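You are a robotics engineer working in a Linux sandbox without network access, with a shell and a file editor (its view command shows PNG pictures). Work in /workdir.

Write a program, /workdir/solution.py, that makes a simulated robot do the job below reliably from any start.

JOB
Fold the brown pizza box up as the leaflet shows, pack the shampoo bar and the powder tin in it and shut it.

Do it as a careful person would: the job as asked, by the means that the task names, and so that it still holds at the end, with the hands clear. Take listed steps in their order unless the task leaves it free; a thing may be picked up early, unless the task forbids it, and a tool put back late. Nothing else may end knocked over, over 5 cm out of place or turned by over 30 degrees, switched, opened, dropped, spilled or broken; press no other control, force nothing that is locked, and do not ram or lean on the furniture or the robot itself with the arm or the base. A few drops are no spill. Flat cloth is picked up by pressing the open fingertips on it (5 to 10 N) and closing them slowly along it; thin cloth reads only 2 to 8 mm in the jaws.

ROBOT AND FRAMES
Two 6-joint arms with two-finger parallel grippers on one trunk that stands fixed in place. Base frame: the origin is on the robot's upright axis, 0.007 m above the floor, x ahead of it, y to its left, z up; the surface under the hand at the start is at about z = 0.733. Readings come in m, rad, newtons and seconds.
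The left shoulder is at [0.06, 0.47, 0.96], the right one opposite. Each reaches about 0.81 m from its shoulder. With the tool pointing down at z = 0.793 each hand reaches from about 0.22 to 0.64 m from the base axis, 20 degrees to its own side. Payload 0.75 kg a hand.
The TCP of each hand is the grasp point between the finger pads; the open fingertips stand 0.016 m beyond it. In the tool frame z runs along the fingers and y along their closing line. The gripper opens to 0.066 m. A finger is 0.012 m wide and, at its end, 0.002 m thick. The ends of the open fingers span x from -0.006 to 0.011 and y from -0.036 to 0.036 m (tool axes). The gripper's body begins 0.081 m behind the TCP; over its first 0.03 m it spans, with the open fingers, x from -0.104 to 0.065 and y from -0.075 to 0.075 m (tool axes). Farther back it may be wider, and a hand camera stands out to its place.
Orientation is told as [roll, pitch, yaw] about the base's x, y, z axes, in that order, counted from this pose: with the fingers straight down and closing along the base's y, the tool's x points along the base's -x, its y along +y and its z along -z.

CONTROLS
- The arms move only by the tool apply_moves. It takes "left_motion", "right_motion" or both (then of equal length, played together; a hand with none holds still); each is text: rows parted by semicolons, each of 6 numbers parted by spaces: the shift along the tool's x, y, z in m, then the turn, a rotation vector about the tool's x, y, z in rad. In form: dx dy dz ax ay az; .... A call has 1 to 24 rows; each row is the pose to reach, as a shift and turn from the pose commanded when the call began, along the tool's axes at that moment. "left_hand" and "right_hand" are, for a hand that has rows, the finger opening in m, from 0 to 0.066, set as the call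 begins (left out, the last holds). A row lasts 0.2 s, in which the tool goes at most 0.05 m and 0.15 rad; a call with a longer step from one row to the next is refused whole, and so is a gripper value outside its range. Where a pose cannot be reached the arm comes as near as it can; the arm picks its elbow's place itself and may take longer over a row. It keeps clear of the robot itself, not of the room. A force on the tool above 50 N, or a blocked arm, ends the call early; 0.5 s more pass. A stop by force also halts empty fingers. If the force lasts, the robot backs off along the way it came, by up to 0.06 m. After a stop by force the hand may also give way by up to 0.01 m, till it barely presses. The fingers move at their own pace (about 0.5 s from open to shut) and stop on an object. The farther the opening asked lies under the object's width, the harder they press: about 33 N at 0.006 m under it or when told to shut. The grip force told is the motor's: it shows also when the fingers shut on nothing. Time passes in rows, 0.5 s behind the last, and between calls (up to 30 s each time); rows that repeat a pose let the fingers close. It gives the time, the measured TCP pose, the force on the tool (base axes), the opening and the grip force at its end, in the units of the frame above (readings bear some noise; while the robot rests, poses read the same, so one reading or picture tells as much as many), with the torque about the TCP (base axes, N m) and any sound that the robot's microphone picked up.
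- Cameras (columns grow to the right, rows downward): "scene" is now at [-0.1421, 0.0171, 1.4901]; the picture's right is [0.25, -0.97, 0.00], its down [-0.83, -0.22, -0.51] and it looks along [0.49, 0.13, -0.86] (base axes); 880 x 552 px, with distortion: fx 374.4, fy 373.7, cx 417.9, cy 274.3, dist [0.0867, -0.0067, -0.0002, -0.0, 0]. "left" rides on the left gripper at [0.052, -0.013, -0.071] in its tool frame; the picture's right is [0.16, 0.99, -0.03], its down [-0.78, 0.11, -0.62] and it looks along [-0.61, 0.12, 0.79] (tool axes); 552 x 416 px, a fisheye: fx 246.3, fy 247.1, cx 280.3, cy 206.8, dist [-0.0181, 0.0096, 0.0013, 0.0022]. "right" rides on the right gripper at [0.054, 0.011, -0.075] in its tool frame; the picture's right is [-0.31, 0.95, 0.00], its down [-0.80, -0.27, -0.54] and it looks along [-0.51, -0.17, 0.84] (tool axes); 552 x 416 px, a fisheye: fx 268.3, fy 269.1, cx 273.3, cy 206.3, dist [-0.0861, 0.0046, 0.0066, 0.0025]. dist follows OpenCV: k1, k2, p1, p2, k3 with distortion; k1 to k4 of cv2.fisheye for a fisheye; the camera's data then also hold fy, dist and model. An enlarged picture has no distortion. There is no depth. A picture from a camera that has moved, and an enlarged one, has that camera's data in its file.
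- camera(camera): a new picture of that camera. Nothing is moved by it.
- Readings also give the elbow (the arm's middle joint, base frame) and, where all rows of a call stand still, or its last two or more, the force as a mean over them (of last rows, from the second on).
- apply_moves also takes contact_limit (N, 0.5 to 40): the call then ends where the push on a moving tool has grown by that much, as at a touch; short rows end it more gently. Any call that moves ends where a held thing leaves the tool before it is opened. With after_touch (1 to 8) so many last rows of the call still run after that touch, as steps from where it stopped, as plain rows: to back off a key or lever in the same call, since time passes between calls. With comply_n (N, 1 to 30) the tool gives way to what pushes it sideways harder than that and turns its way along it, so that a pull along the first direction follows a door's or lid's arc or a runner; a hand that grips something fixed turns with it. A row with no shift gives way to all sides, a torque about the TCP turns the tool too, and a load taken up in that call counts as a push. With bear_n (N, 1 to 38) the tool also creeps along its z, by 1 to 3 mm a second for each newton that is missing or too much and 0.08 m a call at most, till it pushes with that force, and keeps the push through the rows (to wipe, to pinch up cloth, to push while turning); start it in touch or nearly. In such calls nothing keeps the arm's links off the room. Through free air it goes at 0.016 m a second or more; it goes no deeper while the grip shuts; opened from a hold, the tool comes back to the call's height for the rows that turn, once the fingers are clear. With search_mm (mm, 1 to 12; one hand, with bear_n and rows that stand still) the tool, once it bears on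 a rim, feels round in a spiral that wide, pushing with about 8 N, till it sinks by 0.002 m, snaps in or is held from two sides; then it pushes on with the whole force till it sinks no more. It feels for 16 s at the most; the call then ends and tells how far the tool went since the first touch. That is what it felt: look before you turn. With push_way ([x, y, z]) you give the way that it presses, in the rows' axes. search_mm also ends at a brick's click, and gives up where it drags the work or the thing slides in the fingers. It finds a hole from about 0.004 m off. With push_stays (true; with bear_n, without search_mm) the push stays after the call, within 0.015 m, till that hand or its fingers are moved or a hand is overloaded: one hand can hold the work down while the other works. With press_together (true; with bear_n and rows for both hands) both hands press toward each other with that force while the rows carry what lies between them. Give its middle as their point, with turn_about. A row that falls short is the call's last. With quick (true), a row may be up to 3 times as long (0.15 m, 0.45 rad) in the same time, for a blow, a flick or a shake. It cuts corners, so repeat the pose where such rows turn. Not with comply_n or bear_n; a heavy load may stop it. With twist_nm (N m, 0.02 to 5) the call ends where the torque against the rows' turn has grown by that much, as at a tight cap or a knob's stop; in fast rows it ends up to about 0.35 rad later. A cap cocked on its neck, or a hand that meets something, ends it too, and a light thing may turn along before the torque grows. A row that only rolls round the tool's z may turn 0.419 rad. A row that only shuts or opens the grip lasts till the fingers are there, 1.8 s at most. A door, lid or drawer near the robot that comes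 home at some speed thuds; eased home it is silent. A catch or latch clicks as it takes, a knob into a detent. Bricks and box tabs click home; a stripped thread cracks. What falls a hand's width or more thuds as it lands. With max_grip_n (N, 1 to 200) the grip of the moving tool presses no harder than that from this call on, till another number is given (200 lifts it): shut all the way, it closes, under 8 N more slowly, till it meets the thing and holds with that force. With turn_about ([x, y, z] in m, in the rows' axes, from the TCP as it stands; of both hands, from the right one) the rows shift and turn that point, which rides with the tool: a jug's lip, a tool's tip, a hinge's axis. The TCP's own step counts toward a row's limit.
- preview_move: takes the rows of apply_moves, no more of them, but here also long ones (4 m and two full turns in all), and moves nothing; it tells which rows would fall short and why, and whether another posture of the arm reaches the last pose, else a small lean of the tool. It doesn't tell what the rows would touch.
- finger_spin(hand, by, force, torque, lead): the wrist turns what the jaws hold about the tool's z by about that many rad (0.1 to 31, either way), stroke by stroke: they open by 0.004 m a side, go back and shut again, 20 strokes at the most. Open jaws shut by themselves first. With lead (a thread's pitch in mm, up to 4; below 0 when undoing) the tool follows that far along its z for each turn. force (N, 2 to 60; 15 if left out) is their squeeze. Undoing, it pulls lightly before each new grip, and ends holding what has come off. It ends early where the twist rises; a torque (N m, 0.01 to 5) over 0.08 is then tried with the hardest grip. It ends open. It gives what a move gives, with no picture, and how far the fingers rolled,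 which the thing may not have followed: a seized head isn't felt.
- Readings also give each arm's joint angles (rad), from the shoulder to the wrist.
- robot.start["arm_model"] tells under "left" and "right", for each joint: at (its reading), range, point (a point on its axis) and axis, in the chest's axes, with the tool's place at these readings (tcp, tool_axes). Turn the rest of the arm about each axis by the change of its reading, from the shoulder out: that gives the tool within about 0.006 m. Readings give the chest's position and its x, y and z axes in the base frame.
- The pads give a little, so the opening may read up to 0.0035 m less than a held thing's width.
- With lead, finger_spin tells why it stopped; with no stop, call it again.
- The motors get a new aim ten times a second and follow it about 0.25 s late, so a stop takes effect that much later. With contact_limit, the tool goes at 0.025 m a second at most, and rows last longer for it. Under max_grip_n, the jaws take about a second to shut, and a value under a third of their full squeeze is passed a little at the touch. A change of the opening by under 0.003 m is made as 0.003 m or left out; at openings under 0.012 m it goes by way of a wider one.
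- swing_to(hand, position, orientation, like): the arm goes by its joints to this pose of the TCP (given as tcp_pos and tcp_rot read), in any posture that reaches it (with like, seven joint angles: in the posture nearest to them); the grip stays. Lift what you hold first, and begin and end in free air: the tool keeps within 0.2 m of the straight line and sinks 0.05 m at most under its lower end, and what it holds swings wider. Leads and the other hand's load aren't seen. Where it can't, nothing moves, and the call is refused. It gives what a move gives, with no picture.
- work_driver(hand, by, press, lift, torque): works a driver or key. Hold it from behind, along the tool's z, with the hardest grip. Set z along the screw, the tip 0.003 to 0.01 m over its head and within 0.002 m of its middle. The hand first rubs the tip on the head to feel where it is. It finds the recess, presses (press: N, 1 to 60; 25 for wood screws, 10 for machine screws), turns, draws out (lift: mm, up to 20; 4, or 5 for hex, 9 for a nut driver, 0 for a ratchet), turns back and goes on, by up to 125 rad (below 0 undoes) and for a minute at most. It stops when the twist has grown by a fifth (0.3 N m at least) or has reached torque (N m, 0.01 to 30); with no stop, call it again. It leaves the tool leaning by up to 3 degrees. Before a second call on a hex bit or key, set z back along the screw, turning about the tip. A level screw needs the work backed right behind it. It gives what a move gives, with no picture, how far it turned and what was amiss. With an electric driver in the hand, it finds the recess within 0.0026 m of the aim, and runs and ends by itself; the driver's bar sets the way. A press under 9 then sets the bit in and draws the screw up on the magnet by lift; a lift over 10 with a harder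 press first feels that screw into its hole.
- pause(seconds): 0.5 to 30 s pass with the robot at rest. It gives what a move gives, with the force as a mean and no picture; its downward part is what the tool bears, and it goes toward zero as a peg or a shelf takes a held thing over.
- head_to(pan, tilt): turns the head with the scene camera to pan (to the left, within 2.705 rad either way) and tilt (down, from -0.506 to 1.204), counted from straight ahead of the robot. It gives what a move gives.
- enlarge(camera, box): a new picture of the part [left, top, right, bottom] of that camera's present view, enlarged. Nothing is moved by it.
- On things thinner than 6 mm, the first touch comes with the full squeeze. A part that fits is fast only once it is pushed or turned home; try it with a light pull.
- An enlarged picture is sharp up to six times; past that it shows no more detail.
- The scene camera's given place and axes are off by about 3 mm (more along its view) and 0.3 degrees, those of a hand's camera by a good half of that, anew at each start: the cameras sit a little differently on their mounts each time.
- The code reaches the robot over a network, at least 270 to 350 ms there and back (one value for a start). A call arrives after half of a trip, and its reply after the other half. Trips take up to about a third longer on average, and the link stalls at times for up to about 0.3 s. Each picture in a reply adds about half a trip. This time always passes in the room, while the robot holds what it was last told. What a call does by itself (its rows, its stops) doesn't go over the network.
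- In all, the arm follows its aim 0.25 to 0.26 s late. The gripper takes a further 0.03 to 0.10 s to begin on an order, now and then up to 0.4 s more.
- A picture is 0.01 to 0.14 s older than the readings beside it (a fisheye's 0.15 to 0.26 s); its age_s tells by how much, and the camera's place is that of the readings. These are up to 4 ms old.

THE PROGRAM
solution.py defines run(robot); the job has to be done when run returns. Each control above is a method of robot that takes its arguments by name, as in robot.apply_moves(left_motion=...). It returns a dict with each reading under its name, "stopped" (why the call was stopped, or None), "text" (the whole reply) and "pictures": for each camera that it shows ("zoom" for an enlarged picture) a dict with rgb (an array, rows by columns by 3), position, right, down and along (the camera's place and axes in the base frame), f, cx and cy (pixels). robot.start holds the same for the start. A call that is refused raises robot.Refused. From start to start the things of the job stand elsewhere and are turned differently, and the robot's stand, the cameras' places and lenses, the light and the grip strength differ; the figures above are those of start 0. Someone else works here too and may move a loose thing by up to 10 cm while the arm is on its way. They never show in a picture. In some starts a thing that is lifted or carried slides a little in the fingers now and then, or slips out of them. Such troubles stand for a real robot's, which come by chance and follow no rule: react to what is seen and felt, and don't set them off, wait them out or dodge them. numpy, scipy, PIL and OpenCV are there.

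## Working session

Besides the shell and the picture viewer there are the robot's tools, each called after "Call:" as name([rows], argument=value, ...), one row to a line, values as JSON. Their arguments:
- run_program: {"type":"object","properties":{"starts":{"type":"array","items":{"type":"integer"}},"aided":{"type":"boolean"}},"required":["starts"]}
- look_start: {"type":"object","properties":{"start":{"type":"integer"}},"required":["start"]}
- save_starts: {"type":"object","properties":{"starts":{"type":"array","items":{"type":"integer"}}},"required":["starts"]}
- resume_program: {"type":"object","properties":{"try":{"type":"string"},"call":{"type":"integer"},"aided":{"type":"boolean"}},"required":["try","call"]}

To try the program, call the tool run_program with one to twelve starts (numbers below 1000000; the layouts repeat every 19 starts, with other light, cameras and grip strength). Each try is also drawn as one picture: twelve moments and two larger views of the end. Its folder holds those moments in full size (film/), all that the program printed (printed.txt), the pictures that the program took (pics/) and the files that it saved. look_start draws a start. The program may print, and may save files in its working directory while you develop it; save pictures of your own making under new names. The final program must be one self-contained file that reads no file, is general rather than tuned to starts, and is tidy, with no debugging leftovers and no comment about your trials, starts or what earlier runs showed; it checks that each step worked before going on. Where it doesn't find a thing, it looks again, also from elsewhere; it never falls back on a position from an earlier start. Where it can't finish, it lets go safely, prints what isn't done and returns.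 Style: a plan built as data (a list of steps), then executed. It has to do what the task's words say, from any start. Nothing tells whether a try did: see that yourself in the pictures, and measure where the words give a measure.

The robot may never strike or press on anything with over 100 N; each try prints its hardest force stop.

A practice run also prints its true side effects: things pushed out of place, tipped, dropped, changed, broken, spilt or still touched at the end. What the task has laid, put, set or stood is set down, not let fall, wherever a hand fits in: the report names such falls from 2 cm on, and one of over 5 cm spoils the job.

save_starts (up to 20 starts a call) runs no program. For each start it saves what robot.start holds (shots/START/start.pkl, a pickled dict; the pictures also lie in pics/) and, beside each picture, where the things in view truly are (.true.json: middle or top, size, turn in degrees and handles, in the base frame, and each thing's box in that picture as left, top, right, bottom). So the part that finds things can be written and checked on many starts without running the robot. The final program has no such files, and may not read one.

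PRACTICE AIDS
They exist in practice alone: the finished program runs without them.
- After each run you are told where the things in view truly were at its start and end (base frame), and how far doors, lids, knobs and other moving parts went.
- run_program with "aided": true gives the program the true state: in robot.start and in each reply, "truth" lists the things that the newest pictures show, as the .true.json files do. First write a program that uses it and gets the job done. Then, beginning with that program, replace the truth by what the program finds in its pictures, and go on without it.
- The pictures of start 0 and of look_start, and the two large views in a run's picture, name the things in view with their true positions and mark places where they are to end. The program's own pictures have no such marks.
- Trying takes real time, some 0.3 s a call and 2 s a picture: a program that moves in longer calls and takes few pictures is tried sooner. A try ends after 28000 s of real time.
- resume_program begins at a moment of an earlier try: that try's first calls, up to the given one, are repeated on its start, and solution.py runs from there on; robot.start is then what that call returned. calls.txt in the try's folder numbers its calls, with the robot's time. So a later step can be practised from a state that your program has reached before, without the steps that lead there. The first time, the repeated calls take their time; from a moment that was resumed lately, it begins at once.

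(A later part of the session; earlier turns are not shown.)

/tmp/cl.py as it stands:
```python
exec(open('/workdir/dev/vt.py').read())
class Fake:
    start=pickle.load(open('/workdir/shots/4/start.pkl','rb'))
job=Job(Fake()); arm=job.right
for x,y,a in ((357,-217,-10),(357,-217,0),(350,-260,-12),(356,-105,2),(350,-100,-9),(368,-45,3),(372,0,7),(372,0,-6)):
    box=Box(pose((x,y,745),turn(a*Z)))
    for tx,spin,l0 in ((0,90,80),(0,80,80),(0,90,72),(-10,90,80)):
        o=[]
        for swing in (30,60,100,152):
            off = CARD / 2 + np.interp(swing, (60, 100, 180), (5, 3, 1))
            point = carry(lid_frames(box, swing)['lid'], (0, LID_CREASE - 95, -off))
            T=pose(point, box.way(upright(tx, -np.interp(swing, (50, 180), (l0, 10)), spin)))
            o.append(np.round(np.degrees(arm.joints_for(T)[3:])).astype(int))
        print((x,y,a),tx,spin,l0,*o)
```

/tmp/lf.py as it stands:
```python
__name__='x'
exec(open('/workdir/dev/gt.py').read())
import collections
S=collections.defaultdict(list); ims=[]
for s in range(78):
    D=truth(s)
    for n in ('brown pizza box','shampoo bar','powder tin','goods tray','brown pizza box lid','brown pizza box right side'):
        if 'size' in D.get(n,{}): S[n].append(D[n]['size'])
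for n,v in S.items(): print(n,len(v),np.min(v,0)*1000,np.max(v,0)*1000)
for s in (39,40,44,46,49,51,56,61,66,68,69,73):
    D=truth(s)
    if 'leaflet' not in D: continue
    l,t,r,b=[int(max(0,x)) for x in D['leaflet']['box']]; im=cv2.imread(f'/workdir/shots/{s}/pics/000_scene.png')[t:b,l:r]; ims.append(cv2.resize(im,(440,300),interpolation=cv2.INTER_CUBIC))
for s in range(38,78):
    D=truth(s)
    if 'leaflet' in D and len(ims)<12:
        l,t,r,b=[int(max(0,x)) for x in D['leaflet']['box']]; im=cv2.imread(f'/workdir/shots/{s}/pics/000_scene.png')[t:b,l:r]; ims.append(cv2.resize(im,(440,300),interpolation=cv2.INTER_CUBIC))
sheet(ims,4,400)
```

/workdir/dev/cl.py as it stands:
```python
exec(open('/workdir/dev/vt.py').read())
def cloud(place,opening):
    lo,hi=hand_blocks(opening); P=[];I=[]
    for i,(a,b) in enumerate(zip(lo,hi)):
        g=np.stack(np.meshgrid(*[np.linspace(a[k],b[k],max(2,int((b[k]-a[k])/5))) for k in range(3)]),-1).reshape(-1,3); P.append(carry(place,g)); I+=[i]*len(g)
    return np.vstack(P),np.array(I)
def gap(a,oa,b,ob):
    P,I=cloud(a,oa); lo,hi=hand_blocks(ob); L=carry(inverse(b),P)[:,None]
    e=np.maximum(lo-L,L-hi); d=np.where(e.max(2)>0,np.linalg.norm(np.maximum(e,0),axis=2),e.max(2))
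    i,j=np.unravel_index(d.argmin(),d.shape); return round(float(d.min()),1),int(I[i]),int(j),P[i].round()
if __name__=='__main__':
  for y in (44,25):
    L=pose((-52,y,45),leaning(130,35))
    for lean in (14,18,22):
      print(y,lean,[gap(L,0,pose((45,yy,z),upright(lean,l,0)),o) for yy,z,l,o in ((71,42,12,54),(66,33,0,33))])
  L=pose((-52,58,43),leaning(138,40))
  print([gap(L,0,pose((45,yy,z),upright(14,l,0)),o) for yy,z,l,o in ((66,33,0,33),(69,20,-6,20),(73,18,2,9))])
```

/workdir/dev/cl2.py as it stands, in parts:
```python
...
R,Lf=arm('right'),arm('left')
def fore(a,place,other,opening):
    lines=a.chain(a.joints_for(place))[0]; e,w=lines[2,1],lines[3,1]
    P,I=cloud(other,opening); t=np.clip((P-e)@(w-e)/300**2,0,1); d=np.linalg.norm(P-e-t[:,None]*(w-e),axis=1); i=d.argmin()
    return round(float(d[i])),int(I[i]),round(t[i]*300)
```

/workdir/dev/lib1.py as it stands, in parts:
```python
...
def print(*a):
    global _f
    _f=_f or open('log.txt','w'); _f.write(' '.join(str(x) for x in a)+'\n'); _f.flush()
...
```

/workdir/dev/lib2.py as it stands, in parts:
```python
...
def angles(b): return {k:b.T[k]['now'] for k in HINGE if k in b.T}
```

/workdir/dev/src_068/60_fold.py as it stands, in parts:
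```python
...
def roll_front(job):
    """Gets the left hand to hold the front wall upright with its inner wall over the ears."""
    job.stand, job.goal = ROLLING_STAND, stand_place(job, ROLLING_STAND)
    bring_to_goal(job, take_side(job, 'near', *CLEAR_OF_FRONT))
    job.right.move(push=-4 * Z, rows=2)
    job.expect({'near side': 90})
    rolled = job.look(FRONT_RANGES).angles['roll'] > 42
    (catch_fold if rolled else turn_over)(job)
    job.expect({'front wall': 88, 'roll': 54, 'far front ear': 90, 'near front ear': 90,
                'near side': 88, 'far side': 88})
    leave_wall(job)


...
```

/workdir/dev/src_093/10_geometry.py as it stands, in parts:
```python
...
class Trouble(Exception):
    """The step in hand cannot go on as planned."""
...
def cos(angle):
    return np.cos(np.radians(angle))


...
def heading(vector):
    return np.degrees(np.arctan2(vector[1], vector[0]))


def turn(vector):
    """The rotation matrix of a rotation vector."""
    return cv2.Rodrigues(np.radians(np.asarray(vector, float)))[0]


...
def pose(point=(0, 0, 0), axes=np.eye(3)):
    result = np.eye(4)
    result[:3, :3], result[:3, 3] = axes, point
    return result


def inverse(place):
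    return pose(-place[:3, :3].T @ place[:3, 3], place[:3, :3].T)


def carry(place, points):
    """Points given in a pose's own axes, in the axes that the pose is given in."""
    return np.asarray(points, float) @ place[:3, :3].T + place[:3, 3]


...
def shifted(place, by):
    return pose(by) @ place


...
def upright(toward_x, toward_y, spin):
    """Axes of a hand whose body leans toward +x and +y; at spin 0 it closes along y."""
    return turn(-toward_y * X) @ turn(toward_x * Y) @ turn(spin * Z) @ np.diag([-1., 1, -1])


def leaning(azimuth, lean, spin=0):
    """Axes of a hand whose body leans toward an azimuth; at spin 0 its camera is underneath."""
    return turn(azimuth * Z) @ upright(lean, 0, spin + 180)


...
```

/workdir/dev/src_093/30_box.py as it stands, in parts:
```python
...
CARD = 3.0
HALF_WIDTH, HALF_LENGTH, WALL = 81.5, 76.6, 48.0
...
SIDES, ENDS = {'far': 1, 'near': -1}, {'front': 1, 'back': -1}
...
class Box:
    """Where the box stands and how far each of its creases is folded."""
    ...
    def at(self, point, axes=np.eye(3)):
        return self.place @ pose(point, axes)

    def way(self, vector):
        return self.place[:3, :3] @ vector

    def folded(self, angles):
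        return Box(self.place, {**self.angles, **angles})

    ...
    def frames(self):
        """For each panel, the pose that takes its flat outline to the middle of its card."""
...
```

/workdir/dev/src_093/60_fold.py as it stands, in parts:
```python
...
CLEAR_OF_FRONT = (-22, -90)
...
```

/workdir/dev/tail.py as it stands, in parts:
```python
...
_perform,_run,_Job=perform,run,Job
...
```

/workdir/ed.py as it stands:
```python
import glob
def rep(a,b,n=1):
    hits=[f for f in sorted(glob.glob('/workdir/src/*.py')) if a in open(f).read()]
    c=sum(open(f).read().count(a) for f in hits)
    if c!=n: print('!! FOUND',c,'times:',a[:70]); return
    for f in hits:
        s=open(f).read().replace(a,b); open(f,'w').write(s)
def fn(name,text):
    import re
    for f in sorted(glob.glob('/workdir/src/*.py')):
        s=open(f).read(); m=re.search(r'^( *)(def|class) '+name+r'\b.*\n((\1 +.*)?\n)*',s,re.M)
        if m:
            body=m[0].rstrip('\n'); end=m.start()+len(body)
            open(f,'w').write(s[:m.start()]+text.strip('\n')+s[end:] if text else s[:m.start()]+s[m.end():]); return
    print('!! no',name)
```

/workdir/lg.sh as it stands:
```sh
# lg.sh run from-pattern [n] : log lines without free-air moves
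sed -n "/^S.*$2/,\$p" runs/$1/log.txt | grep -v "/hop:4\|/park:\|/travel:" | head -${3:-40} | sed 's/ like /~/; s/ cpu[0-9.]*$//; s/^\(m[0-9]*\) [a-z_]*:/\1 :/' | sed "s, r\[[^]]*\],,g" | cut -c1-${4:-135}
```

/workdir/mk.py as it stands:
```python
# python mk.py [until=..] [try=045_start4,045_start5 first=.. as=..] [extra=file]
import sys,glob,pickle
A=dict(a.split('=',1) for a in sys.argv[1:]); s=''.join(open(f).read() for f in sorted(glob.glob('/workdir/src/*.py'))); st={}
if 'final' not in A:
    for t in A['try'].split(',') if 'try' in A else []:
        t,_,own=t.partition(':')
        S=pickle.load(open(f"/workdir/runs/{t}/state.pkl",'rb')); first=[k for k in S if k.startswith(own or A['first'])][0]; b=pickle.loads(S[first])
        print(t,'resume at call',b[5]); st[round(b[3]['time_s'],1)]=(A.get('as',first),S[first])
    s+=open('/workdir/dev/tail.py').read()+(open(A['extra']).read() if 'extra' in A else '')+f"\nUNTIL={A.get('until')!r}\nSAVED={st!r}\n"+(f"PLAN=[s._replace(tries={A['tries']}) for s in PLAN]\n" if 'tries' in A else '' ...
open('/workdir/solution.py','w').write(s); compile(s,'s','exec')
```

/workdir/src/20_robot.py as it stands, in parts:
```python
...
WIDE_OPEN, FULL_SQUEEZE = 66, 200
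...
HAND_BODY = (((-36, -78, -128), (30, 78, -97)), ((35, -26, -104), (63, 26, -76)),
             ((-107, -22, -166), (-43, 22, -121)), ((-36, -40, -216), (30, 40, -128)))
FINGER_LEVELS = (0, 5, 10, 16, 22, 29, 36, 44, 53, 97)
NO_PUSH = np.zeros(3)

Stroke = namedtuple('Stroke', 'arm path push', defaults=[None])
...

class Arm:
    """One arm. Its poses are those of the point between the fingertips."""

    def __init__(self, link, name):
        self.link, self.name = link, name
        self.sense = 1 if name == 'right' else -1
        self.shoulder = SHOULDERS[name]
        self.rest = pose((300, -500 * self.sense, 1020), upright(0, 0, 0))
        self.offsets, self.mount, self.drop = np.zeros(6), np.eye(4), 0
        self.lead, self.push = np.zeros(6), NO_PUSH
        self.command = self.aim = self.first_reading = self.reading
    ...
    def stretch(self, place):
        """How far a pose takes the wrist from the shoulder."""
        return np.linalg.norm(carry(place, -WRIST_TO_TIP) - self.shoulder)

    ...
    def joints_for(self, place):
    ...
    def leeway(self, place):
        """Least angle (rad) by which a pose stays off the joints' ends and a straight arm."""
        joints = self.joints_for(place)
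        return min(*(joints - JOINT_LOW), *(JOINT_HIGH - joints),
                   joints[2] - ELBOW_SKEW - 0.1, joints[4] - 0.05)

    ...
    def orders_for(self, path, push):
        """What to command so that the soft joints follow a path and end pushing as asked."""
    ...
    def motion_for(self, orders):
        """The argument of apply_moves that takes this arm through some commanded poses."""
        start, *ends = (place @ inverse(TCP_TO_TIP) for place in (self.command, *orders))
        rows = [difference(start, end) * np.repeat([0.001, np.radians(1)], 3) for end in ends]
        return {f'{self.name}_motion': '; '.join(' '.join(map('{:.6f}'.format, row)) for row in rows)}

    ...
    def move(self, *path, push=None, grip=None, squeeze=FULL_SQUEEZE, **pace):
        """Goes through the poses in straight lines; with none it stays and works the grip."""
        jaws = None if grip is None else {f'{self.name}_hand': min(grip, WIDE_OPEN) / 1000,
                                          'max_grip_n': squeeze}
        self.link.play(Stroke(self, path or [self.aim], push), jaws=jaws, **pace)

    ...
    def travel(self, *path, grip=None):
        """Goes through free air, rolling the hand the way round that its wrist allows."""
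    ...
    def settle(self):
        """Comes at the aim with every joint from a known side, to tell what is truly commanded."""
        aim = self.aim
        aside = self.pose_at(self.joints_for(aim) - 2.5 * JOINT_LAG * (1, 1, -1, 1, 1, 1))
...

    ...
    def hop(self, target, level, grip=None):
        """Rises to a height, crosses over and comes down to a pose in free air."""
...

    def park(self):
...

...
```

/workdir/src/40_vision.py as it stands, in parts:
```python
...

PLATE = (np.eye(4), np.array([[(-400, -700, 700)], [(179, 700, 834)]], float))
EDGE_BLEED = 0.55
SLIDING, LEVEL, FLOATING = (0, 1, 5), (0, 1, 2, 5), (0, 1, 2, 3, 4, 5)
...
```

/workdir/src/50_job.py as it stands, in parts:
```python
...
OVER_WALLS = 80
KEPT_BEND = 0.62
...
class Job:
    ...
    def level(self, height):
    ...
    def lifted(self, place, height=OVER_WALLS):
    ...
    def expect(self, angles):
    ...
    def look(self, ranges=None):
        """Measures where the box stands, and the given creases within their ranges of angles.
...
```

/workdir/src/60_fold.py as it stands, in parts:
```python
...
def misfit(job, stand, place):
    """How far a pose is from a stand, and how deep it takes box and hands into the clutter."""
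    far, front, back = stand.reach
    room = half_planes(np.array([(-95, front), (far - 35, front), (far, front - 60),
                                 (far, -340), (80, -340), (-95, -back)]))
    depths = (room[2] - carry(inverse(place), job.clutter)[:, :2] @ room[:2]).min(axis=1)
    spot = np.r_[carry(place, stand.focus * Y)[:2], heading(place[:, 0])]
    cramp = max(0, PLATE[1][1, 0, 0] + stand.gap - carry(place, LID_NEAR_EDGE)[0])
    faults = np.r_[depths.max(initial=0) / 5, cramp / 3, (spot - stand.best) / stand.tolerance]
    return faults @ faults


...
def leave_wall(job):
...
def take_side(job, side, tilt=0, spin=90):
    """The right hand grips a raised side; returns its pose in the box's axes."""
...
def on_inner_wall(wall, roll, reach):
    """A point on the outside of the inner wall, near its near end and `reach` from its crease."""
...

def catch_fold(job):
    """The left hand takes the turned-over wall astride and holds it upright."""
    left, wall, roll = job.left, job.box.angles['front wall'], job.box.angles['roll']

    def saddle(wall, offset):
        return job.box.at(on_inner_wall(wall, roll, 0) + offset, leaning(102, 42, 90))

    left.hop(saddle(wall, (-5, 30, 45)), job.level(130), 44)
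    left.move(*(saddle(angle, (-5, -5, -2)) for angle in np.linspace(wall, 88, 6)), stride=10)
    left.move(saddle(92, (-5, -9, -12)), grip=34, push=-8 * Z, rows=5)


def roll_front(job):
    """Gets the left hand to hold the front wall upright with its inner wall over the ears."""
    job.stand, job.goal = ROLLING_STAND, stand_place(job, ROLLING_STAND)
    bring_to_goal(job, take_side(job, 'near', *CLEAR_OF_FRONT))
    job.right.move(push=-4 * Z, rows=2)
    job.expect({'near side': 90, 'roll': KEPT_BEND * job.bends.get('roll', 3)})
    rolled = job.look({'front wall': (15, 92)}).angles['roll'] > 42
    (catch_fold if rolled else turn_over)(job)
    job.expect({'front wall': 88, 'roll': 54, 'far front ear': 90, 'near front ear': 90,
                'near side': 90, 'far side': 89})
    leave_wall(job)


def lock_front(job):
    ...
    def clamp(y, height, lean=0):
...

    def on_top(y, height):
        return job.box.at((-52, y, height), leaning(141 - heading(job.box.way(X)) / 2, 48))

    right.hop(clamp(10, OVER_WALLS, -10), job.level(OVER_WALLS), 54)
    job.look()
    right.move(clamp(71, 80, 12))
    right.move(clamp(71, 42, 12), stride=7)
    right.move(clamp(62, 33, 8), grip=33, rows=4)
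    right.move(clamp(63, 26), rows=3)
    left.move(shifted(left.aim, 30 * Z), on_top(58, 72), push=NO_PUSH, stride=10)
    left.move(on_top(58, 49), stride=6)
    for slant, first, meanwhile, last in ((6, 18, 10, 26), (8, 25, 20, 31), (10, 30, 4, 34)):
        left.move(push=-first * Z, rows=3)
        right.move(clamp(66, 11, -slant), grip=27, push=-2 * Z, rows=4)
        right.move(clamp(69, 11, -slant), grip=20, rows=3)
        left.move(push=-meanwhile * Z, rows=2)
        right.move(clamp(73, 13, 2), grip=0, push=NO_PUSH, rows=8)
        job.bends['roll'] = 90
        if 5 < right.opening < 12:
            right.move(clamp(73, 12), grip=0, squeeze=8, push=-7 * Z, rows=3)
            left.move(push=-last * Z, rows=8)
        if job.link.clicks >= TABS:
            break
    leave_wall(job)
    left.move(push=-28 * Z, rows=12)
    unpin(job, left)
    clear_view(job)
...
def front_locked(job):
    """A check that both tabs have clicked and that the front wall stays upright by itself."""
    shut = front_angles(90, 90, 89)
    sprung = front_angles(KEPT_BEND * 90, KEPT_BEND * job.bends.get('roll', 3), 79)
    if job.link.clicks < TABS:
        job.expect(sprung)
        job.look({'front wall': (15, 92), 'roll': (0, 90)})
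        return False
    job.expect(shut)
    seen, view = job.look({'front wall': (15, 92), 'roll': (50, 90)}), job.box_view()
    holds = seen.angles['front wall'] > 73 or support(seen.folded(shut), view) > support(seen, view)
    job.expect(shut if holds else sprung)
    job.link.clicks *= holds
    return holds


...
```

```bash
cd /workdir && ls -t dev | head -30; python dev/lf.py 087 092 094 095 | awk '{print $1, $NF}' | tr '\n' ';'; echo; for f in $(ls -t dev/x_*.py | head -4 | tail -3); do echo "## $f"; cat $f | head -30; done; sh lg.sh 101_start133 "roll and lock" 200 150 | sed -n '/X chaos/,$p' | grep -v "/ease_off\|/release\|/draw_back\|/rise\|/unwind\|/settle" | head -26
```

```text
e37.py
st.py
e36.py
e35.py
e34.py
x_chaos.py
pl.py
e33.py
sh4.py
sh3.py
cl2.py
cl.py
lf.py
jump.py
sh2.py
last.py
ends.py
final_093.py
src_093
src_092
pry2.py
wg.sh
src_085
redo.py
src_084
st3.py
x_snap.py
pic.py
st2.py
tail.py
087_start38 click@30/13;087_start40 click@26/24;087_start41 click@29/13;087_start44 click@30/14;087_start45 click@30/13;087_start47 click@29/13;087_start52 click@29/17;087_start54 click@30/14;087_start58 click@29/12;087_start74 click@29/12;087_start75 click@30/23;087_start76 click@30/18;092_start42 click@30/13;092_start43 click@30/14;092_start46 click@30/14;092_start48 click@30/14;092_start49 click@30/23;092_start50 click@29/17;092_start51 click@30/18;092_start53 click@29/12;092_start55 click@30/14;092_start60 click@29/13;092_start64 click@29/12;092_start77 click@23/20;094_start105 click@26/11;094_start109 click@30/14;094_start110 click@29/12;094_start112 ez23;094_start113 click@30/19;094_start114 click@29/12;094_start115 click@29/12;094_start116 click@29/13;094_start117 click@29/17;094_start118 click@30/18;095_start112 click@30/13;095_start115 yaw-17;095_start119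 click@30/14;095_start120 click@29/12;095_start121 click@29/13;095_start122 click@30/13;095_start123 click@29/12;095_start124 click@29/13;095_start125 click@29/12;095_start126 095_start126;
## dev/x_chaos.py

_play=Link.play; CH={'left':None,'steps':None}
def before(job,step):
    if CH['steps'] is None:
        CH['rng']=np.random.default_rng(int(job.link.robot.start['pictures']['scene']['rgb'].sum()))
        names=[s.name for s in PLAN[2:] if not s.name.startswith('see')]
        w=np.array([4 if n.startswith(('roll','shut')) else 2 if n.startswith(('raise the front','raise the back','crease the lid')) else .5 if 'ear' in n.split() else 1 for n in names])
        CH['steps']=set(CH['rng'].choice(names,5,replace=False,p=w/w.sum()))
    CH['left']=None
    if step.name in CH['steps']:
        CH['steps'].discard(step.name); n=step.name
        most=48 if n.startswith('roll') else 40 if n.endswith('side') and n.startswith('raise') else 24 if n.startswith('crease') and 'lid' not in n else 20 if n.startswith(('shut','raise the front')) else 6 if 'lid' in n else 10 if 'back wall' in n else 13
        CH['left']=int(CH['rng'].integers(3,most+1))
def play(s,*strokes,**k):
    _play(s,*strokes,**k)
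    if CH['left'] is not None:
        CH['left']-=1
        if CH['left']==0:
            CH['left']=None; log('X chaos')
            for st in strokes: st.arm.give_way(unloaded=True)
            raise Trouble('X')
Link.play=play
## dev/x_snap.py

_mv=Arm.move
def _move(s,*a,**k):
    _mv(s,*a,**k)
    f=sys._getframe(1)
    if f.f_code.co_name in SNAP:
        job=JOB[0]; job.close_up(s.aim[:3,3]+np.array([(60,60,60),(-60,-60,-20),(60,-60,60),(-60,60,60)])); job.picture('right'); log('snap',NP[0]-1,NP[0])
Arm.move=_move
SNAP=('bend',)
## dev/x_pry.py
def extra(job):
    arm,panel=job.right,'far side'
    arm.hop(astride(job.box, panel, -6, 60, 0, 60), job.level(OVER_WALLS), WIDE_OPEN)
    for lean,force,cmd,sq,rows in [(2,26,0,16,10),(2,26,0,11,10),(2,26,43,200,10),(2,34,43,200,10),(2,34,0,16,10),(1.2,34,43,200,10),(2,34,41,22,10),(2,34,43,200,4),(2,34,0,11,4)]:
        box=job.look({panel:(0,30)}); wide=62; a0=tang(panel); b0=np.array(TR['box']['centre'])
        try:
            arm.move(astride(box, panel, -7, 12, lean, wide), grip=wide, rows=2)
            arm.move(astride(box, panel, -7, CARD, lean, wide), stride=3)
            arm.move(push=-force * Z, rows=3); f0=arm.told('contact_force')[2]
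            arm.move(astride(box, panel, -6, CARD, lean, 53), grip=cmd, squeeze=sq, rows=3); w0=arm.opening; f1=arm.told('contact_force')[2]
            arm.move(*(astride(box, panel, 46.5-w0, CARD, l, w0) for l in np.linspace(lean,-11,rows)))
            o=f'X {lean} {force} {cmd} {sq} {rows}: a{a0:.0f} F{f0:.0f},{f1:.0f} w{w0:.1f} > F{arm.told("contact_force")[2]:.0f} w{arm.opening:.1f} a{tang(panel):.0f}'
            arm.move(rows=4)
            log(o+f' > w{arm.opening:.1f} a{tang(panel):.0f} moved {(np.array(TR["box"]["centre"])-b0)[:2]*1000}')
            arm.move(astride(box, panel, -6, CARD, 0, 60), push=NO_PUSH, grip=62, rows=5)
        except Trouble as t: log('X',lean,force,cmd,sq,t)
        arm.move(shifted(arm.aim,15*Z),grip=62,push=NO_PUSH,rows=3); arm.settle()
X chaos
L435 pic82 err[ 5.5  1.4 -0.3] fw 52/51 roll 44/43~0.88
m436 :3/take_side:3 r [-86.3 -17.5 69.6] e[2.2 -4.5 1.6] w50.3 F[1 1 3]
m437 :3/take_side:3 r [-86.4 -18.9 68.3] e[2.1 -5.9 0.3] w50.3 F[-4 -4 2]
L438 pic83 err[ 5.6  1.4 -0.2] ~0.82
m439 :3/take_side:3 r [-87.7 -11.5 14.6] e[0.8 1.5 1.6] w50.3 F[0 -1 3]
m440 :3/take_side:3 r [-81.7 -12.8 14.3] e[-0.2 0.2 1.3] w1.7 F[-6 -3 3] ns=89 nfe=86 fw=49
m441 :3/bring_to_goal:1 r [-82.1 -11.8 14.4] e[2.8 1.7 1.4] w1.7 F[6 2 -1]
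m442 :4 r [-80.1 -11.6 14 ] e[1.4 1.4 1 ] w1.7 F[3 1 7] box[363 -187 735 -180]
L447 pic88 err[ 5.5  1.7 -0. ] fw 50/49~0.72
m448 :7/turn_over:17 l [-54 137.8 104.6] e[1 7.7 -10.4] w0.0 F[-2 4 1]
m449 :7/turn_over:17 l [-52.1 135.8 106.3] e[2.9 5.7 -8.7] w0.0 F[-3 7 1]
m450 :7/turn_over:18 l [-54.2 128.6 66.6] e[0.8 -1.4 2.9] w0.0 F[0 -2 2]
m451 :7/turn_over:19 l [-53.9 62.2 67.2] e[1.1 0.7 -0.3] w0.0 F[-3 12 2] ffe=83 fw=62 roll=44 top=62
m452 :7/turn_over:20 l [-61.8 41.7 75.3] e[-6.8 -4.4 -0.4] w0.0 F[-4 12 2] fs=79 ffe=81 fw=51 roll=43 top=58
m453 :7/turn_over:21 l [-57 45.7 50.2] e[-2 1.9 -5.7] w0.0 F[-4 10 4] fw=44 roll=48 top=66
m454 :7/turn_over:21 l [-56.6 46.7 44.5] e[-1.6 2.9 -7.4] w0.0 F[-1 2 3] fw=38 roll=52 top=71
m455 :7/turn_over:25 r [-82.8 -11.4 13.8] e[0.3 1.6 0.8] w44.1 F[0 0 -4] ns=78 nfe=78
m456 :7/turn_over:25 r [-83.8 -11.6 81.6] e[-0.7 1.4 1.6] w44.1 F[-1 -2 -4]
m457 :7/turn_over:26 r [83.7 -15.2 63.7] e[-4.8 -2.2 -4.3] w50.0 F[-6 -3 2]
m458 :7/turn_over:26 r [87.8 -10.1 66.8] e[-0.7 2.9 -1.2] w50.0 F[-7 -4 2]
L459 pic89 err[ 6.1  1.6 -0.3] ~0.90
m460 :7/turn_over:26 r [86.6 -13.6 13.3] e[-1.9 -0.6 0.3] w50.0 F[-3 -2 4]
m461 :7/turn_over:26 r [82.9 -13.6 13.9] e[1.4 -0.6 0.9] w1.7 F[8 3 -4] fs=90 ffe=86 roll=43 top=58 box[365 -186 735 180]
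m462 :7/turn_over:27 r [82.1 -13.9 13 ] e[0.6 -0.9 -0 ] w1.7 F[2 0 5]
m463 :7/turn_over:28 l [-53.1 45.7 60.6] e[1.9 0.1 -2.5] w0.0 F[4 -12 -3]
```

```bash
cd /workdir && cat dev/cl2.py | head -30; cat > dev/x_prev.py <<'E'

def run(robot):
    job=_Job(robot); L=job.left
    job.right.settle(); job.right.park(); L.settle()
    for z in (733,):
      for x,y,hd in ((377,-190,2),(372,-185,1),(362,-188,0),(355,-200,-11),(372,-188,8)):
        job.box=Box(pose((x,y,z),turn(hd*Z)))
        L.travel(job.box.at((-52,58,140),leaning(135,42)),grip=0); L.settle()
        o=[]
        for az,lean in ((141,48),(141,45),(138,45),(135,48),(130,48),(138,40)):
            keep=L.aim,L.push,L.lead,L.wanted
            t=job.box.at((-52,58,49),leaning(az-hd/2,lean))
            orders=L.orders_for([t],NO_PUSH)+L.orders_for([t],-34*Z)
            L.aim,L.push,L.lead,L.wanted=keep
            r=robot.preview_move(**L.motion_for(orders))
            o.append(f"{az}/{lean}:"+','.join(re.findall(r'short by (\S+)',r['text'])))
        print(x,y,hd,*o)
    print(r['text'][:300])
E
python mk.py extra=dev/x_prev.py
```

```text
__name__='x'
exec(open('/workdir/dev/cl.py').read())
def arm(n):
    a=Arm.__new__(Arm); a.name=n; a.sense=1 if n=='right' else -1; a.shoulder=SHOULDERS[n]; return a
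R,Lf=arm('right'),arm('left')
def fore(a,place,other,opening):
    lines=a.chain(a.joints_for(place))[0]; e,w=lines[2,1],lines[3,1]
    P,I=cloud(other,opening); t=np.clip((P-e)@(w-e)/300**2,0,1); d=np.linalg.norm(P-e-t[:,None]*(w-e),axis=1); i=d.argmin()
    return round(float(d[i])),int(I[i]),round(t[i]*300)
```

Call:
run_program(starts=[129], aided=true)

```text
start 129: the program ran to its end; ended at 38 s after 43 calls; force stops 0; side effects: none; picture: runs/102_start129/film.png
truly, at the start (base frame, m): brown pizza box middle [0.413, -0.088, 0.733], turned -178.0 degrees; shampoo bar middle [0.458, 0.24, 0.745], turned 7.0 degrees; brown pizza box inside top [0.413, -0.09, 0.734], turned -178.0 degrees; powder tin middle [0.378, 0.234, 0.746], turned 151.0 degrees; brown pizza box inner wall middle [0.408, 0.067, 0.733], turned to 0.0 degrees (shut 90.0, open 0.0); goods tray middle [0.425, 0.244, 0.737], turned 74.0 degrees; brown pizza box wall top middle [0.409, 0.04, 0.733], turned to -0.0 degrees (shut 90.0, open 0.0); brown pizza box right front ear middle [0.304, 0.011, 0.733], turned to -0.0 degrees (shut 90.0, open 0.0); brown pizza box front wall middle [0.41, 0.013, 0.733], turned to -0.0 degrees (shut 90.0, open 0.0); brown pizza box right side middle [0.308, -0.091, 0.733], turned to -0.0 degrees (shut 90.0, open 0.0); brown pizza box right back ear middle [0.311, -0.192, 0.733], turned to 0.0 degrees (shut 90.0, open 0.0); brown pizza box back wall middle [0.417, -0.189, 0.733], turned to -0.0 degrees (shut 90.0, open 0.0); brown pizza box left front ear middle [0.515, 0.018, 0.733], turned to -0.0 degrees (shut 90.0, open 0.0); brown pizza box right lid wing middle [0.325, -0.29, 0.733], turned to 0.0 degrees (shut 90.0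, open 0.0); brown pizza box lid middle [0.42, -0.284, 0.733], turned to 0.0 degrees (shut 90.0, open 0.0); brown pizza box left side middle [0.519, -0.084, 0.733], turned to -0.0 degrees (shut 90.0, open 0.0)
truly, at the end (base frame, m): brown pizza box middle [0.413, -0.088, 0.733], turned -178.0 degrees; shampoo bar middle [0.458, 0.24, 0.745], turned 7.0 degrees; brown pizza box inside top [0.413, -0.09, 0.734], turned -178.0 degrees; powder tin middle [0.378, 0.234, 0.746], turned 151.0 degrees; brown pizza box right side middle [0.308, -0.091, 0.733], turned to -0.0 degrees (shut 90.0, open 0.0); brown pizza box right back ear middle [0.311, -0.192, 0.733], turned to 0.0 degrees (shut 90.0, open 0.0); brown pizza box back wall middle [0.417, -0.189, 0.733], turned to -0.0 degrees (shut 90.0, open 0.0); brown pizza box right front ear middle [0.304, 0.011, 0.733], turned to -0.0 degrees (shut 90.0, open 0.0); brown pizza box front wall middle [0.41, 0.013, 0.733], turned to -0.0 degrees (shut 90.0, open 0.0); brown pizza box right lid wing middle [0.325, -0.29, 0.733], turned to 0.0 degrees (shut 90.0, open 0.0); brown pizza box wall top middle [0.409, 0.04, 0.733], turned to -0.0 degrees (shut 90.0, open 0.0); brown pizza box lid middle [0.42, -0.284, 0.733], turned to 0.0 degrees (shut 90.0, open 0.0); brown pizza box left side middle [0.519, -0.084, 0.733], turned to -0.0 degrees (shut 90.0, open 0.0); brown pizza box inner wall middle [0.408, 0.067, 0.733], turned to 0.0 degrees (shut 90.0, open 0.0); brown pizza box left back ear middle [0.522, -0.184, 0.733], turned to 0.0 degrees (shut 90.0, open 0.0); brown pizza box left front ear middle [0.515, 0.018, 0.733], turned to -0.0 degrees (shut 90.0, open 0.0)
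truly, parts that move: brown pizza box inner wall turns from 90 (shut) to 0 (open) degrees: 0 at the start, 0 to 0 on the way, 0 at the end; brown pizza box wall top turns from 90 (shut) to 0 (open) degrees: -0 at the start, -0 to -0 on the way, -0 at the end; brown pizza box right front ear turns from 90 (shut) to 0 (open) degrees: -0 at the start, -0 to -0 on the way, -0 at the end; brown pizza box front wall turns from 90 (shut) to 0 (open) degrees: -0 at the start, -0 to -0 on the way, -0 at the end; brown pizza box right side turns from 90 (shut) to 0 (open) degrees: -0 at the start, -0 to -0 on the way, -0 at the end; brown pizza box right back ear turns from 90 (shut) to 0 (open) degrees: 0 at the start, 0 to 0 on the way, 0 at the end; brown pizza box back wall turns from 90 (shut) to 0 (open) degrees: -0 at the start, -0 to -0 on the way, -0 at the end; brown pizza box left front ear turns from 90 (shut) to 0 (open) degrees: -0 at the start, -0 to -0 on the way, -0 at the end
377 -190 2 141/48: 141/45: 138/45: 135/48: 130/48: 138/40:
372 -185 1 141/48: 141/45: 138/45: 135/48: 130/48: 138/40:
362 -188 0 141/48:0.015 141/45: 138/45: 135/48: 130/48: 138/40:
355 -200 -11 141/48: 141/45: 138/45: 135/48: 130/48: 138/40:
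372 -188 8 141/48:0.019 141/45: 138/45: 135/48:0.008 130/48: 138/40:
every row is in reach
```

```bash
cd /workdir && cat dev/e35.py dev/e36.py | cut -c1-200 | head -50; cat > /tmp/c.py <<'E'
exec(open('/workdir/dev/cl2.py').read())
def plate(place):
    P,I=cloud(place,0); e=np.maximum(PLATE[1][0]-P,P-PLATE[1][1]); d=np.linalg.norm(np.maximum(e,0),axis=1); return round(d.min()),int(I[d.argmin()])
for x,y,z,hd in ((372,-185,733,1),(362,-188,733,0),(363,-203,747,-11),(372,-188,733,8),(372,-188,750,3)):
    b=Box(pose((x,y,z),turn(hd*Z))); print(x,y,z,hd)
    for az,lean in ((141,48),(141,46),(141,45),(138,46),(144,45),(138,40)):
        t=b.at((-52,58,44),leaning(az-hd/2*(lean>40),lean))
        Rs=[(b.at((45,yy,zz),upright(14,l,0)),o) for yy,zz,l,o in ((69,35,0,33),(70,20,-6,20),(73,15,2,9))]
        print('  ',az,lean,'plate',plate(t),'hh',[gap(t,0,r,o)[:3] for r,o in Rs],'fore',fore(Lf,t,*Rs[0])[0],fore(R,Rs[0][0],t,0)[0],'lee',round(Lf.leeway(t),2),round(Lf.stretch(t)))
E
python /tmp/c.py
```

```text
import sys; sys.path.insert(0,'/workdir')
from ed import *
rep("job.box.at((-52, y, height), leaning(138, 40))","job.box.at((-52, y, height), leaning(140, 48))")
rep("left.move(on_top(58, 47), stride=6)","left.move(on_top(58, 49), stride=6)")
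import sys; sys.path.insert(0,'/workdir')
from ed import *
rep("leaning(140, 48))","leaning(141 - heading(job.box.way(X)) / 2, 48))")
rep('''    for angle in angles:
        force = np.clip(force + 28 - np.linalg.norm(arm.told('contact_force')), 6, most_force)
        bend(angle)
    force = min(force, 12)
    for angle in np.linspace(angles[-1] - 9, 78, 5):
        bend(angle)
''','''    try:
        for reached in angles:
            force = np.clip(force + 28 - np.linalg.norm(arm.told('contact_force')), 6, most_force)
            bend(reached)
    finally:
        force = min(force, 12)
        for angle in np.linspace(reached - 9, 78, 5):
            bend(angle)
''')
rep('''    One fingertip pins the card to the table beside the crease while the other does the bending.
''','''    One fingertip pins the card to the table beside the crease while the other does the bending.
    The hand always goes back the way it came, lest the panel jam between its fingers.
''')
372 -185 733 1
   141 48 plate (5, 0) hh [(58.1, 20, 1), (54.4, 20, 1), (53.1, 20, 1)] fore 198 137 lee 0.31 519
   141 46 plate (9, 0) hh [(56.4, 20, 1), (52.7, 20, 1), (51.6, 20, 1)] fore 194 132 lee 0.31 522
   141 45 plate (11, 0) hh [(55.6, 20, 1), (51.8, 20, 1), (50.8, 20, 1)] fore 193 129 lee 0.31 524
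   138 46 plate (9, 0) hh [(54.9, 20, 1), (51.0, 20, 1), (49.8, 20, 1)] fore 191 131 lee 0.32 518
   144 45 plate (11, 0) hh [(57.1, 20, 1), (53.5, 20, 1), (52.5, 20, 1)] fore 195 130 lee 0.29 529
   138 40 plate (20, 0) hh [(50.3, 20, 1), (46.4, 20, 1), (45.6, 20, 1)] fore 181 117 lee 0.31 532
362 -188 733 0
   141 48 plate (0, 0) hh [(58.3, 20, 1), (54.7, 20, 1), (53.4, 20, 1)] fore 198 140 lee 0.32 518
   141 46 plate (2, 0) hh [(56.7, 20, 1), (52.9, 20, 1), (51.8, 20, 1)] fore 195 135 lee 0.31 521
   141 45 plate (4, 0) hh [(55.8, 20, 1), (52.1, 20, 1), (51.0, 20, 1)] fore 193 132 lee 0.31 523
   138 46 plate (2, 0) hh [(55.1, 20, 1), (51.3, 20, 1), (50.1, 20, 1)] fore 192 134 lee 0.33 517
   144 45 plate (4, 0) hh [(57.4, 20, 1), (53.7, 20, 1), (52.7, 20, 1)] fore 196 133 lee 0.3 528
   138 40 plate (12, 0) hh [(50.3, 20, 1), (46.4, 20, 1), (45.6, 20, 1)] fore 181 120 lee 0.31 530
363 -203 747 -11
   141 48 plate (18, 0) hh [(61.3, 20, 1), (57.9, 20, 1), (56.2, 18, 1)] fore 203 149 lee 0.34 518
   141 46 plate (22, 0) hh [(59.6, 20, 1), (56.0, 20, 1), (54.8, 18, 1)] fore 200 143 lee 0.34 522
   141 45 plate (23, 0) hh [(58.7, 20, 1), (55.1, 20, 1), (54.0, 18, 1)] fore 198 141 lee 0.34 525
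   138 46 plate (22, 0) hh [(58.0, 20, 1), (54.4, 20, 1), (53.3, 20, 1)] fore 197 142 lee 0.33 519
   144 45 plate (23, 0) hh [(60.2, 20, 1), (56.8, 20, 1), (55.5, 18, 1)] fore 200 142 lee 0.32 529
   138 40 plate (33, 0) hh [(50.3, 20, 1), (46.4, 20, 1), (45.6, 20, 1)] fore 181 126 lee 0.35 529
372 -188 733 8
   141 48 plate (2, 0) hh [(56.2, 20, 1), (52.4, 20, 1), (51.0, 20, 1)] fore 194 130 lee 0.27 533
   141 46 plate (4, 0) hh [(54.6, 20, 1), (50.7, 20, 1), (49.6, 20, 1)] fore 191 125 lee 0.27 536
   141 45 plate (6, 0) hh [(53.8, 20, 1), (49.9, 20, 1), (48.8, 20, 1)] fore 189 123 lee 0.27 538
   138 46 plate (4, 0) hh [(53.1, 20, 1), (49.0, 20, 1), (47.9, 20, 1)] fore 188 124 lee 0.28 531
   144 45 plate (6, 0) hh [(55.3, 20, 1), (51.5, 20, 1), (50.5, 20, 1)] fore 192 124 lee 0.25 543
   138 40 plate (15, 0) hh [(50.3, 20, 1), (46.4, 20, 1), (45.6, 20, 1)] fore 181 112 lee 0.25 550
372 -188 750 3
   141 48 plate (15, 0) hh [(57.5, 20, 1), (53.8, 20, 1), (52.5, 20, 1)] fore 197 133 lee 0.33 524
   141 46 plate (18, 0) hh [(55.9, 20, 1), (52.1, 20, 1), (51.0, 20, 1)] fore 193 128 lee 0.33 528
   141 45 plate (20, 0) hh [(55.1, 20, 1), (51.3, 20, 1), (50.2, 20, 1)] fore 192 126 lee 0.33 530
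   138 46 plate (18, 0) hh [(54.3, 20, 1), (50.4, 20, 1), (49.3, 20, 1)] fore 191 127 lee 0.34 523
   144 45 plate (20, 0) hh [(56.6, 20, 1), (52.9, 20, 1), (51.9, 20, 1)] fore 194 127 lee 0.31 535
   138 40 plate (27, 0) hh [(50.3, 20, 1), (46.4, 20, 1), (45.6, 20, 1)] fore 181 114 lee 0.32 539
```

```bash
cd /workdir && sed -n 1,75p src/70_pack.py
```

```text
# -------------------------------------------------------------------------------------- packing
# A grasp is the hand's pose in a good's axes; a slot is a good's x and y in the box's axes.

Kind = namedtuple('Kind', 'finder turns slots')
GOODS = {
    'bar': Kind(find_bar, (0, 180), list(itertools.product((-25, 25), (12, -6, -24)))),
    'tin': Kind(find_tin, range(0, 360, 15), list(itertools.product((-33, 33), (22, 5, -15, -34))))}
ROOM_INSIDE = ((-72, -73), (72, 62))
CARRYING = 70


def rim(thing, height):
    """Points round a thing at some height; one as wide as it is long is round."""
    ring = np.stack([cos(np.arange(0, 360, 3)), sin(np.arange(0, 360, 3))], axis=1)
    if thing.size[0] > thing.size[1]:
        ring /= np.abs(ring).max(axis=1, keepdims=True)
    return carry(thing.place, np.insert(ring * thing.size / 2, 2, height, axis=1))


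def find_goods(job):
    """Looks for both goods all over the bench, then closely where each seems to be."""
    job.goods = {}
    for y in (150, -150):
        middle, reach = np.array([440, y, job.level(0)]), np.array([250, 330])
        view = job.close_up_around(middle, reach)
        for name, kind in GOODS.items():
            rough = None if name in job.goods else kind.finder(view, middle, reach)
            if rough is not None:
                close = kind.finder(job.close_up(rim(rough, 0)), rough.place[:3, 3], (70, 70))
                job.goods.update({} if close is None else {name: close})
        if len(job.goods) == len(GOODS):
            return


def obstacles(job, name):
    """Points on top of what may be in the hand's way: box, tray, goods, clutter and robot."""
    middle, reach = job.goods[name].place[:3, 3], np.array([195, 195])
    view = job.close_up_around(middle, reach)
    points = outlines(job.box, view, middle, reach, TRAY_RIM, 1.5)
    tray = find_tray(points, middle)
    beyond = (np.abs(carry(inverse(tray.place), points)[:, :2]) > tray.size / 2 + 20).any(axis=1)
    plate = PLATE[1][1, 0] * (1, 0, 1) + np.mgrid[-75:16:30, -200:201:20, 15:16].reshape(3, -1).T
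    return np.vstack([job.box.outline(), rim(tray, TRAY_RIM), plate + middle * Y,
                      *(points[beyond][::12] + height * Z for height in (35, 70)),
                      *(rim(good, GOODS_TOP) for other, good in job.goods.items() if other != name)])


def free_slots(job, name):
    others = [rim(good, 0) for other, good in job.goods.items() if other != name]
    return [slot for slot in GOODS[name].slots if all(
        np.linalg.norm(points - carry(job.box.place, (*slot, 0)), axis=1).min() > 28
        for points in others)]


def plan_carry(job, name):
    """The hand, and its poses at the good and in the box, that leave most room all the way."""
    good, turns, points = job.goods[name], GOODS[name].turns, obstacles(job, name)
    slots = [job.box.at((*slot, 0), turn(90 * Z)) for slot in free_slots(job, name)]
    tilts = [swung((0, 2.8 * angle, 0), angle * X) for angle in (-11, 11)]
    low, high = hand_blocks(min(good.size[1] + 10, WIDE_OPEN))

    def ease(arm, place):
        """1 where joints and hand have all the room they need, 0 where either has none."""
        room = min(1, arm.leeway(place) / 0.2)
        if room < 0:
            return -np.inf
        local = carry(inverse(place), points)[:, None]
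        return min(room, np.maximum(low - local, local - high).max(axis=2).min() / 5)

    def failures(place):
        return sum(np.abs(difference(place, tried)).max() < 8 for tried in job.picks)

    def best(arm, places):
        rated = [(ease(arm, place) - 3 * abs(place[2, 1]) - failures(place) / 2, place)
                 for place in places]
```

```bash
cd /workdir && sed -n 1,6p src/40_vision.py && cat > dev/e38.py <<'E'
import sys; sys.path.insert(0,'/workdir')
from ed import *
rep("PLATE = (np.eye(4), np.array([[(-400, -700, 700)], [(179, 700, 834)]], float))\n","")
rep("NO_PUSH = np.zeros(3)\n","""PLATE_CORNER = np.array([179, 700, 834.])
PLATE = (np.eye(4), np.array([[(-400, -700, 700)], [PLATE_CORNER]]))
NO_PUSH = np.zeros(3)
""")
rep("PLATE[1][1, 0, 0]","PLATE_CORNER[0]")
rep("PLATE[1][1, 0] *","PLATE_CORNER *")
rep('''

class Arm:''','''

def plate_gap(place):
    """How far the body of a hand stays off the plate that the robot's arms stand on."""
    points = carry(place, list(itertools.product(*np.linspace(*HAND_BODY[0], 9).T)))
    return np.linalg.norm(np.maximum(points - PLATE_CORNER, 0), axis=1).min()


class Arm:''')
fn('turn_over','''def change_sides(job):
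    """The right hand holds each side upright in turn, so that its ear slips in under the fold."""
    job.expect({'front wall': 90, 'roll': max(40, job.box.angles['roll']), 'far front ear': 104,
                'near front ear': 90, 'near side': 84, 'far side': 82})
    leave_wall(job)
    take_side(job, 'far', *CLEAR_OF_FRONT)
    job.right.move(push=-4 * Z, rows=2)


def turn_over(job):
    """The left hand turns the inner wall over the ears and holds it down there."""
    left, wall, roll = job.left, job.box.angles['front wall'], job.box.angles['roll']

    def finger(wall, roll, reach=33, short=0):
        overhang = (46 - reach) * max(0, cos(wall + 2 * roll))
        return job.box.at(on_inner_wall(wall, roll, reach) + (-5, overhang + short, 0),
                          leaning(np.interp(wall, (55, 90), (92, 130)), 35))

    def press(inward, down):
        left.move(finger(90, 45, 28), push=-3 * Z, stride=5)
        left.move(shifted(left.aim, job.box.way((0, -inward, -down))), push=-4 * Z, rows=4)

    start, end = (wall, roll, 33 - roll / 2), (90, max(roll, 12), 33 - roll / 2)
    left.hop(job.lifted(finger(*start, 25), 115), job.level(130), 0)
    left.move(finger(*start, 25), stride=15)
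    job.bends['roll'] = 90
    left.move(*(finger(*stage, 3) for stage in np.linspace(start, end, 10)), stride=10)
    left.move(finger(90, max(roll, 28), 34), push=job.box.way((0, -2, -1)), stride=5)
    press(0, 4)
    change_sides(job)
    left.move(finger(90, 38, 28), push=NO_PUSH, rows=4)
    press(6, 10)
''')
fn('catch_fold','''def catch_fold(job):
    """The left hand takes a wall astride that was turned over before, and rights and holds it."""
    left, wall, axes = job.left, job.box.angles['front wall'], leaning(102, 42, 90)

    def saddle(angle, up, opening, short=2):
        frame = Box(np.eye(4)).folded({'front wall': angle}).frames()['front wall']
        outer_tip = carry(frame, (-55, HALF_LENGTH + up, -CARD / 2 - short))
        return job.box.at(outer_tip - axes[:, 1] * opening / 2, axes)

    left.hop(saddle(wall, 75, WIDE_OPEN, 14), job.level(130), WIDE_OPEN)
    left.move(saddle(wall, 36, WIDE_OPEN, 8),
              *(saddle(angle, 36, WIDE_OPEN) for angle in np.linspace(wall, 84, 6)), stride=8)
    left.move(saddle(86, 36, 44), grip=44, rows=3)
    left.move(saddle(87, 22, 44), push=-3 * Z, stride=5)
    change_sides(job)
    left.move(saddle(80, 32, 44), push=NO_PUSH, rows=4)
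    left.move(saddle(90, 26, 44), saddle(90, 13, 44), push=-4 * Z, stride=4)
''')
rep('''    job.expect({'near side': 90, 'roll': KEPT_BEND * job.bends.get('roll', 3)})
    rolled = job.look({'front wall': (15, 92)}).angles['roll'] > 42
''','''    job.expect({'near side': 90})
    rolled = job.look(loose_front(job)).angles['roll'] > 28
''')
rep('''def roll_front(job):''','''def loose_front(job):
    """The ranges of the front's creases as long as it is not locked."""
    return {'front wall': (15, 92), 'roll': (0, job.bends.get('roll', 3))}


def roll_front(job):''')
rep('''    def on_top(y, height):
        return job.box.at((-52, y, height), leaning(141 - heading(job.box.way(X)) / 2, 48))

    right.hop(clamp(10, OVER_WALLS, -10), job.level(OVER_WALLS), 54)
    job.look()
''','''    def on_top(height, lean):
        return job.box.at((-52, 58, height), leaning(141 - heading(job.box.way(X)) / 2, lean))

    right.hop(clamp(10, OVER_WALLS, -10), job.level(OVER_WALLS), 54)
    if job.look({'front wall': (30, 90)}).angles['front wall'] < 65:
        raise Trouble('the wall has slipped from the left hand')
    flattest = next((lean for lean in range(48, 38, -1) if plate_gap(on_top(44, lean)) > 10), 38)
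''')
rep('''    left.move(shifted(left.aim, 30 * Z), on_top(58, 72), push=NO_PUSH, stride=10)
    left.move(on_top(58, 49), stride=6)
''','''    left.move(job.lifted(left.aim, 76), on_top(72, flattest), push=NO_PUSH, stride=10)
    left.move(on_top(49, flattest), grip=0, stride=6)
''')
rep('''        job.bends['roll'] = 90
        if 5 <''','''        if 5 <''')
rep('''        job.look({'front wall': (15, 92), 'roll': (0, 90)})
''','''        job.look({**loose_front(job), **{f'{side} side': (70, 92) for side in SIDES}})
''')
E
python dev/e38.py; sed -n '/^def measured/,/^def [a-ln-z]/p' src/40_vision.py; cat > /tmp/c.py <<'E'
exec(open('/workdir/dev/cl2.py').read())
for x,y,z,hd in ((362,-188,733,0),(363,-203,747,-11),(380,-200,733,8)):
    b=Box(pose((x,y,z),turn(hd*Z))); print(x,y,z,hd)
    for az,lean,spin in ((102,42,90),(110,42,90),(102,42,-90)):
        axes=leaning(az,lean,spin)
        def saddle(angle, up, opening, short=2):
            frame = Box(np.eye(4)).folded({'front wall': angle}).frames()['front wall']
            outer_tip = carry(frame, (-55, HALF_LENGTH + up, -CARD / 2 - short))
            return b.at(outer_tip - np.sign(spin)*axes[:, 1] * opening / 2, axes)
        t=saddle(90,13,44)
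        Rs=[(b.at((45,yy,zz),upright(14,l,0)),o) for yy,zz,l,o in ((71,80,12,54),(71,42,12,54),(63,30,0,33))]+[(b.at((-81.5,-13,zz),upright(0,-22,-90)),44) for zz in (13,80)]
        print('  ',az,lean,spin,carry(inverse(b.place),t[:3,3]).round(),'plate',round(plate_gap(t)),'hh',[gap(t,44,r,o)[:3] for r,o in Rs],'lee',round(Lf.leeway(t),2),round(Lf.stretch(t)),Lf.joints_for(t).round(1))
    print(Lf.joints_for(b.at((-52,58,72),leaning(141,45))).round(1))
E
python /tmp/c.py
```

```text
# ------------------------------------------------------------------------------ seeing the box

PLATE = (np.eye(4), np.array([[(-400, -700, 700)], [(179, 700, 834)]], float))
EDGE_BLEED = 0.55
SLIDING, LEVEL, FLOATING = (0, 1, 5), (0, 1, 2, 5), (0, 1, 2, 3, 4, 5)

def measured(box, view, freedoms, ranges):
    """The box with some creases scanned, then refined unless that suits the picture much worse."""
    for crease, limits in ranges.items():
        box = scanned(box, view, crease, *limits)
    refined = fitted(box, view, freedoms, list(ranges), (6, 3))
    for crease in ranges:
        unrefined = refined.folded({crease: box.angles[crease]})
        if merit(unrefined, view) > merit(refined, view) + 20:
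            refined = unrefined
    return refined


362 -188 733 0
   102 42 90 [-52.  64.  29.] plate 72 hh [(6.8, 2, 0), (0.9, 2, 0), (8.6, 2, 0), (40.2, 19, 1), (52.0, 0, 1)] lee 0.2 506 [1.1 0.9 1.4 0.7 0.3 0.7]
   110 42 90 [-49.  65.  29.] plate 56 hh [(21.3, 2, 0), (11.8, 2, 0), (23.6, 2, 0), (37.8, 21, 1), (48.6, 0, 1)] lee 0.12 502 [1.1 0.9 1.4 0.3 0.2 1.2]
   102 42 -90 [-52.  64.  29.] plate 66 hh [(28.2, 0, 1), (8.6, 1, 1), (24.3, 1, 1), (40.2, 18, 1), (50.8, 0, 1)] lee 0.19 504 [ 1.1  0.9  1.4  0.7  0.2 -2.5]
[ 1.3  0.9  1.3 -0.9  0.6  1.3]
363 -203 747 -11
   102 42 90 [-52.  64.  29.] plate 113 hh [(6.8, 2, 0), (0.9, 2, 0), (8.6, 2, 0), (40.2, 19, 1), (52.0, 0, 1)] lee 0.31 528 [1.  0.9 1.2 0.8 0.5 0.4]
   110 42 90 [-49.  65.  29.] plate 96 hh [(21.3, 2, 0), (11.8, 2, 0), (23.6, 2, 0), (37.8, 21, 1), (48.6, 0, 1)] lee 0.3 520 [1.1 0.9 1.3 0.7 0.4 0.7]
   102 42 -90 [-52.  64.  29.] plate 107 hh [(28.2, 0, 1), (8.6, 1, 1), (24.3, 1, 1), (40.2, 18, 1), (50.8, 0, 1)] lee 0.32 525 [ 1.1  0.9  1.2  0.8  0.5 -2.7]
[ 1.2  0.8  1.3 -0.7  0.4  1. ]
380 -200 733 8
   102 42 90 [-52.  64.  29.] plate 64 hh [(6.8, 2, 0), (0.9, 2, 0), (8.6, 2, 0), (40.2, 19, 1), (52.0, 0, 1)] lee 0.19 524 [1.2 0.9 1.2 0.2 0.2 1.3]
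   110 42 90 [-49.  65.  29.] plate 49 hh [(21.3, 2, 0), (11.8, 2, 0), (23.6, 2, 0), (37.8, 21, 1), (48.6, 0, 1)] lee 0.2 524 [ 1.2  0.9  1.2 -0.3  0.2  1.9]
   102 42 -90 [-52.  64.  29.] plate 58 hh [(28.2, 0, 1), (8.6, 1, 1), (24.3, 1, 1), (40.2, 18, 1), (50.8, 0, 1)] lee 0.19 524 [ 1.2  0.9  1.3  0.2  0.2 -1.8]
[ 1.3  1.   1.  -0.8  0.7  1.3]
```

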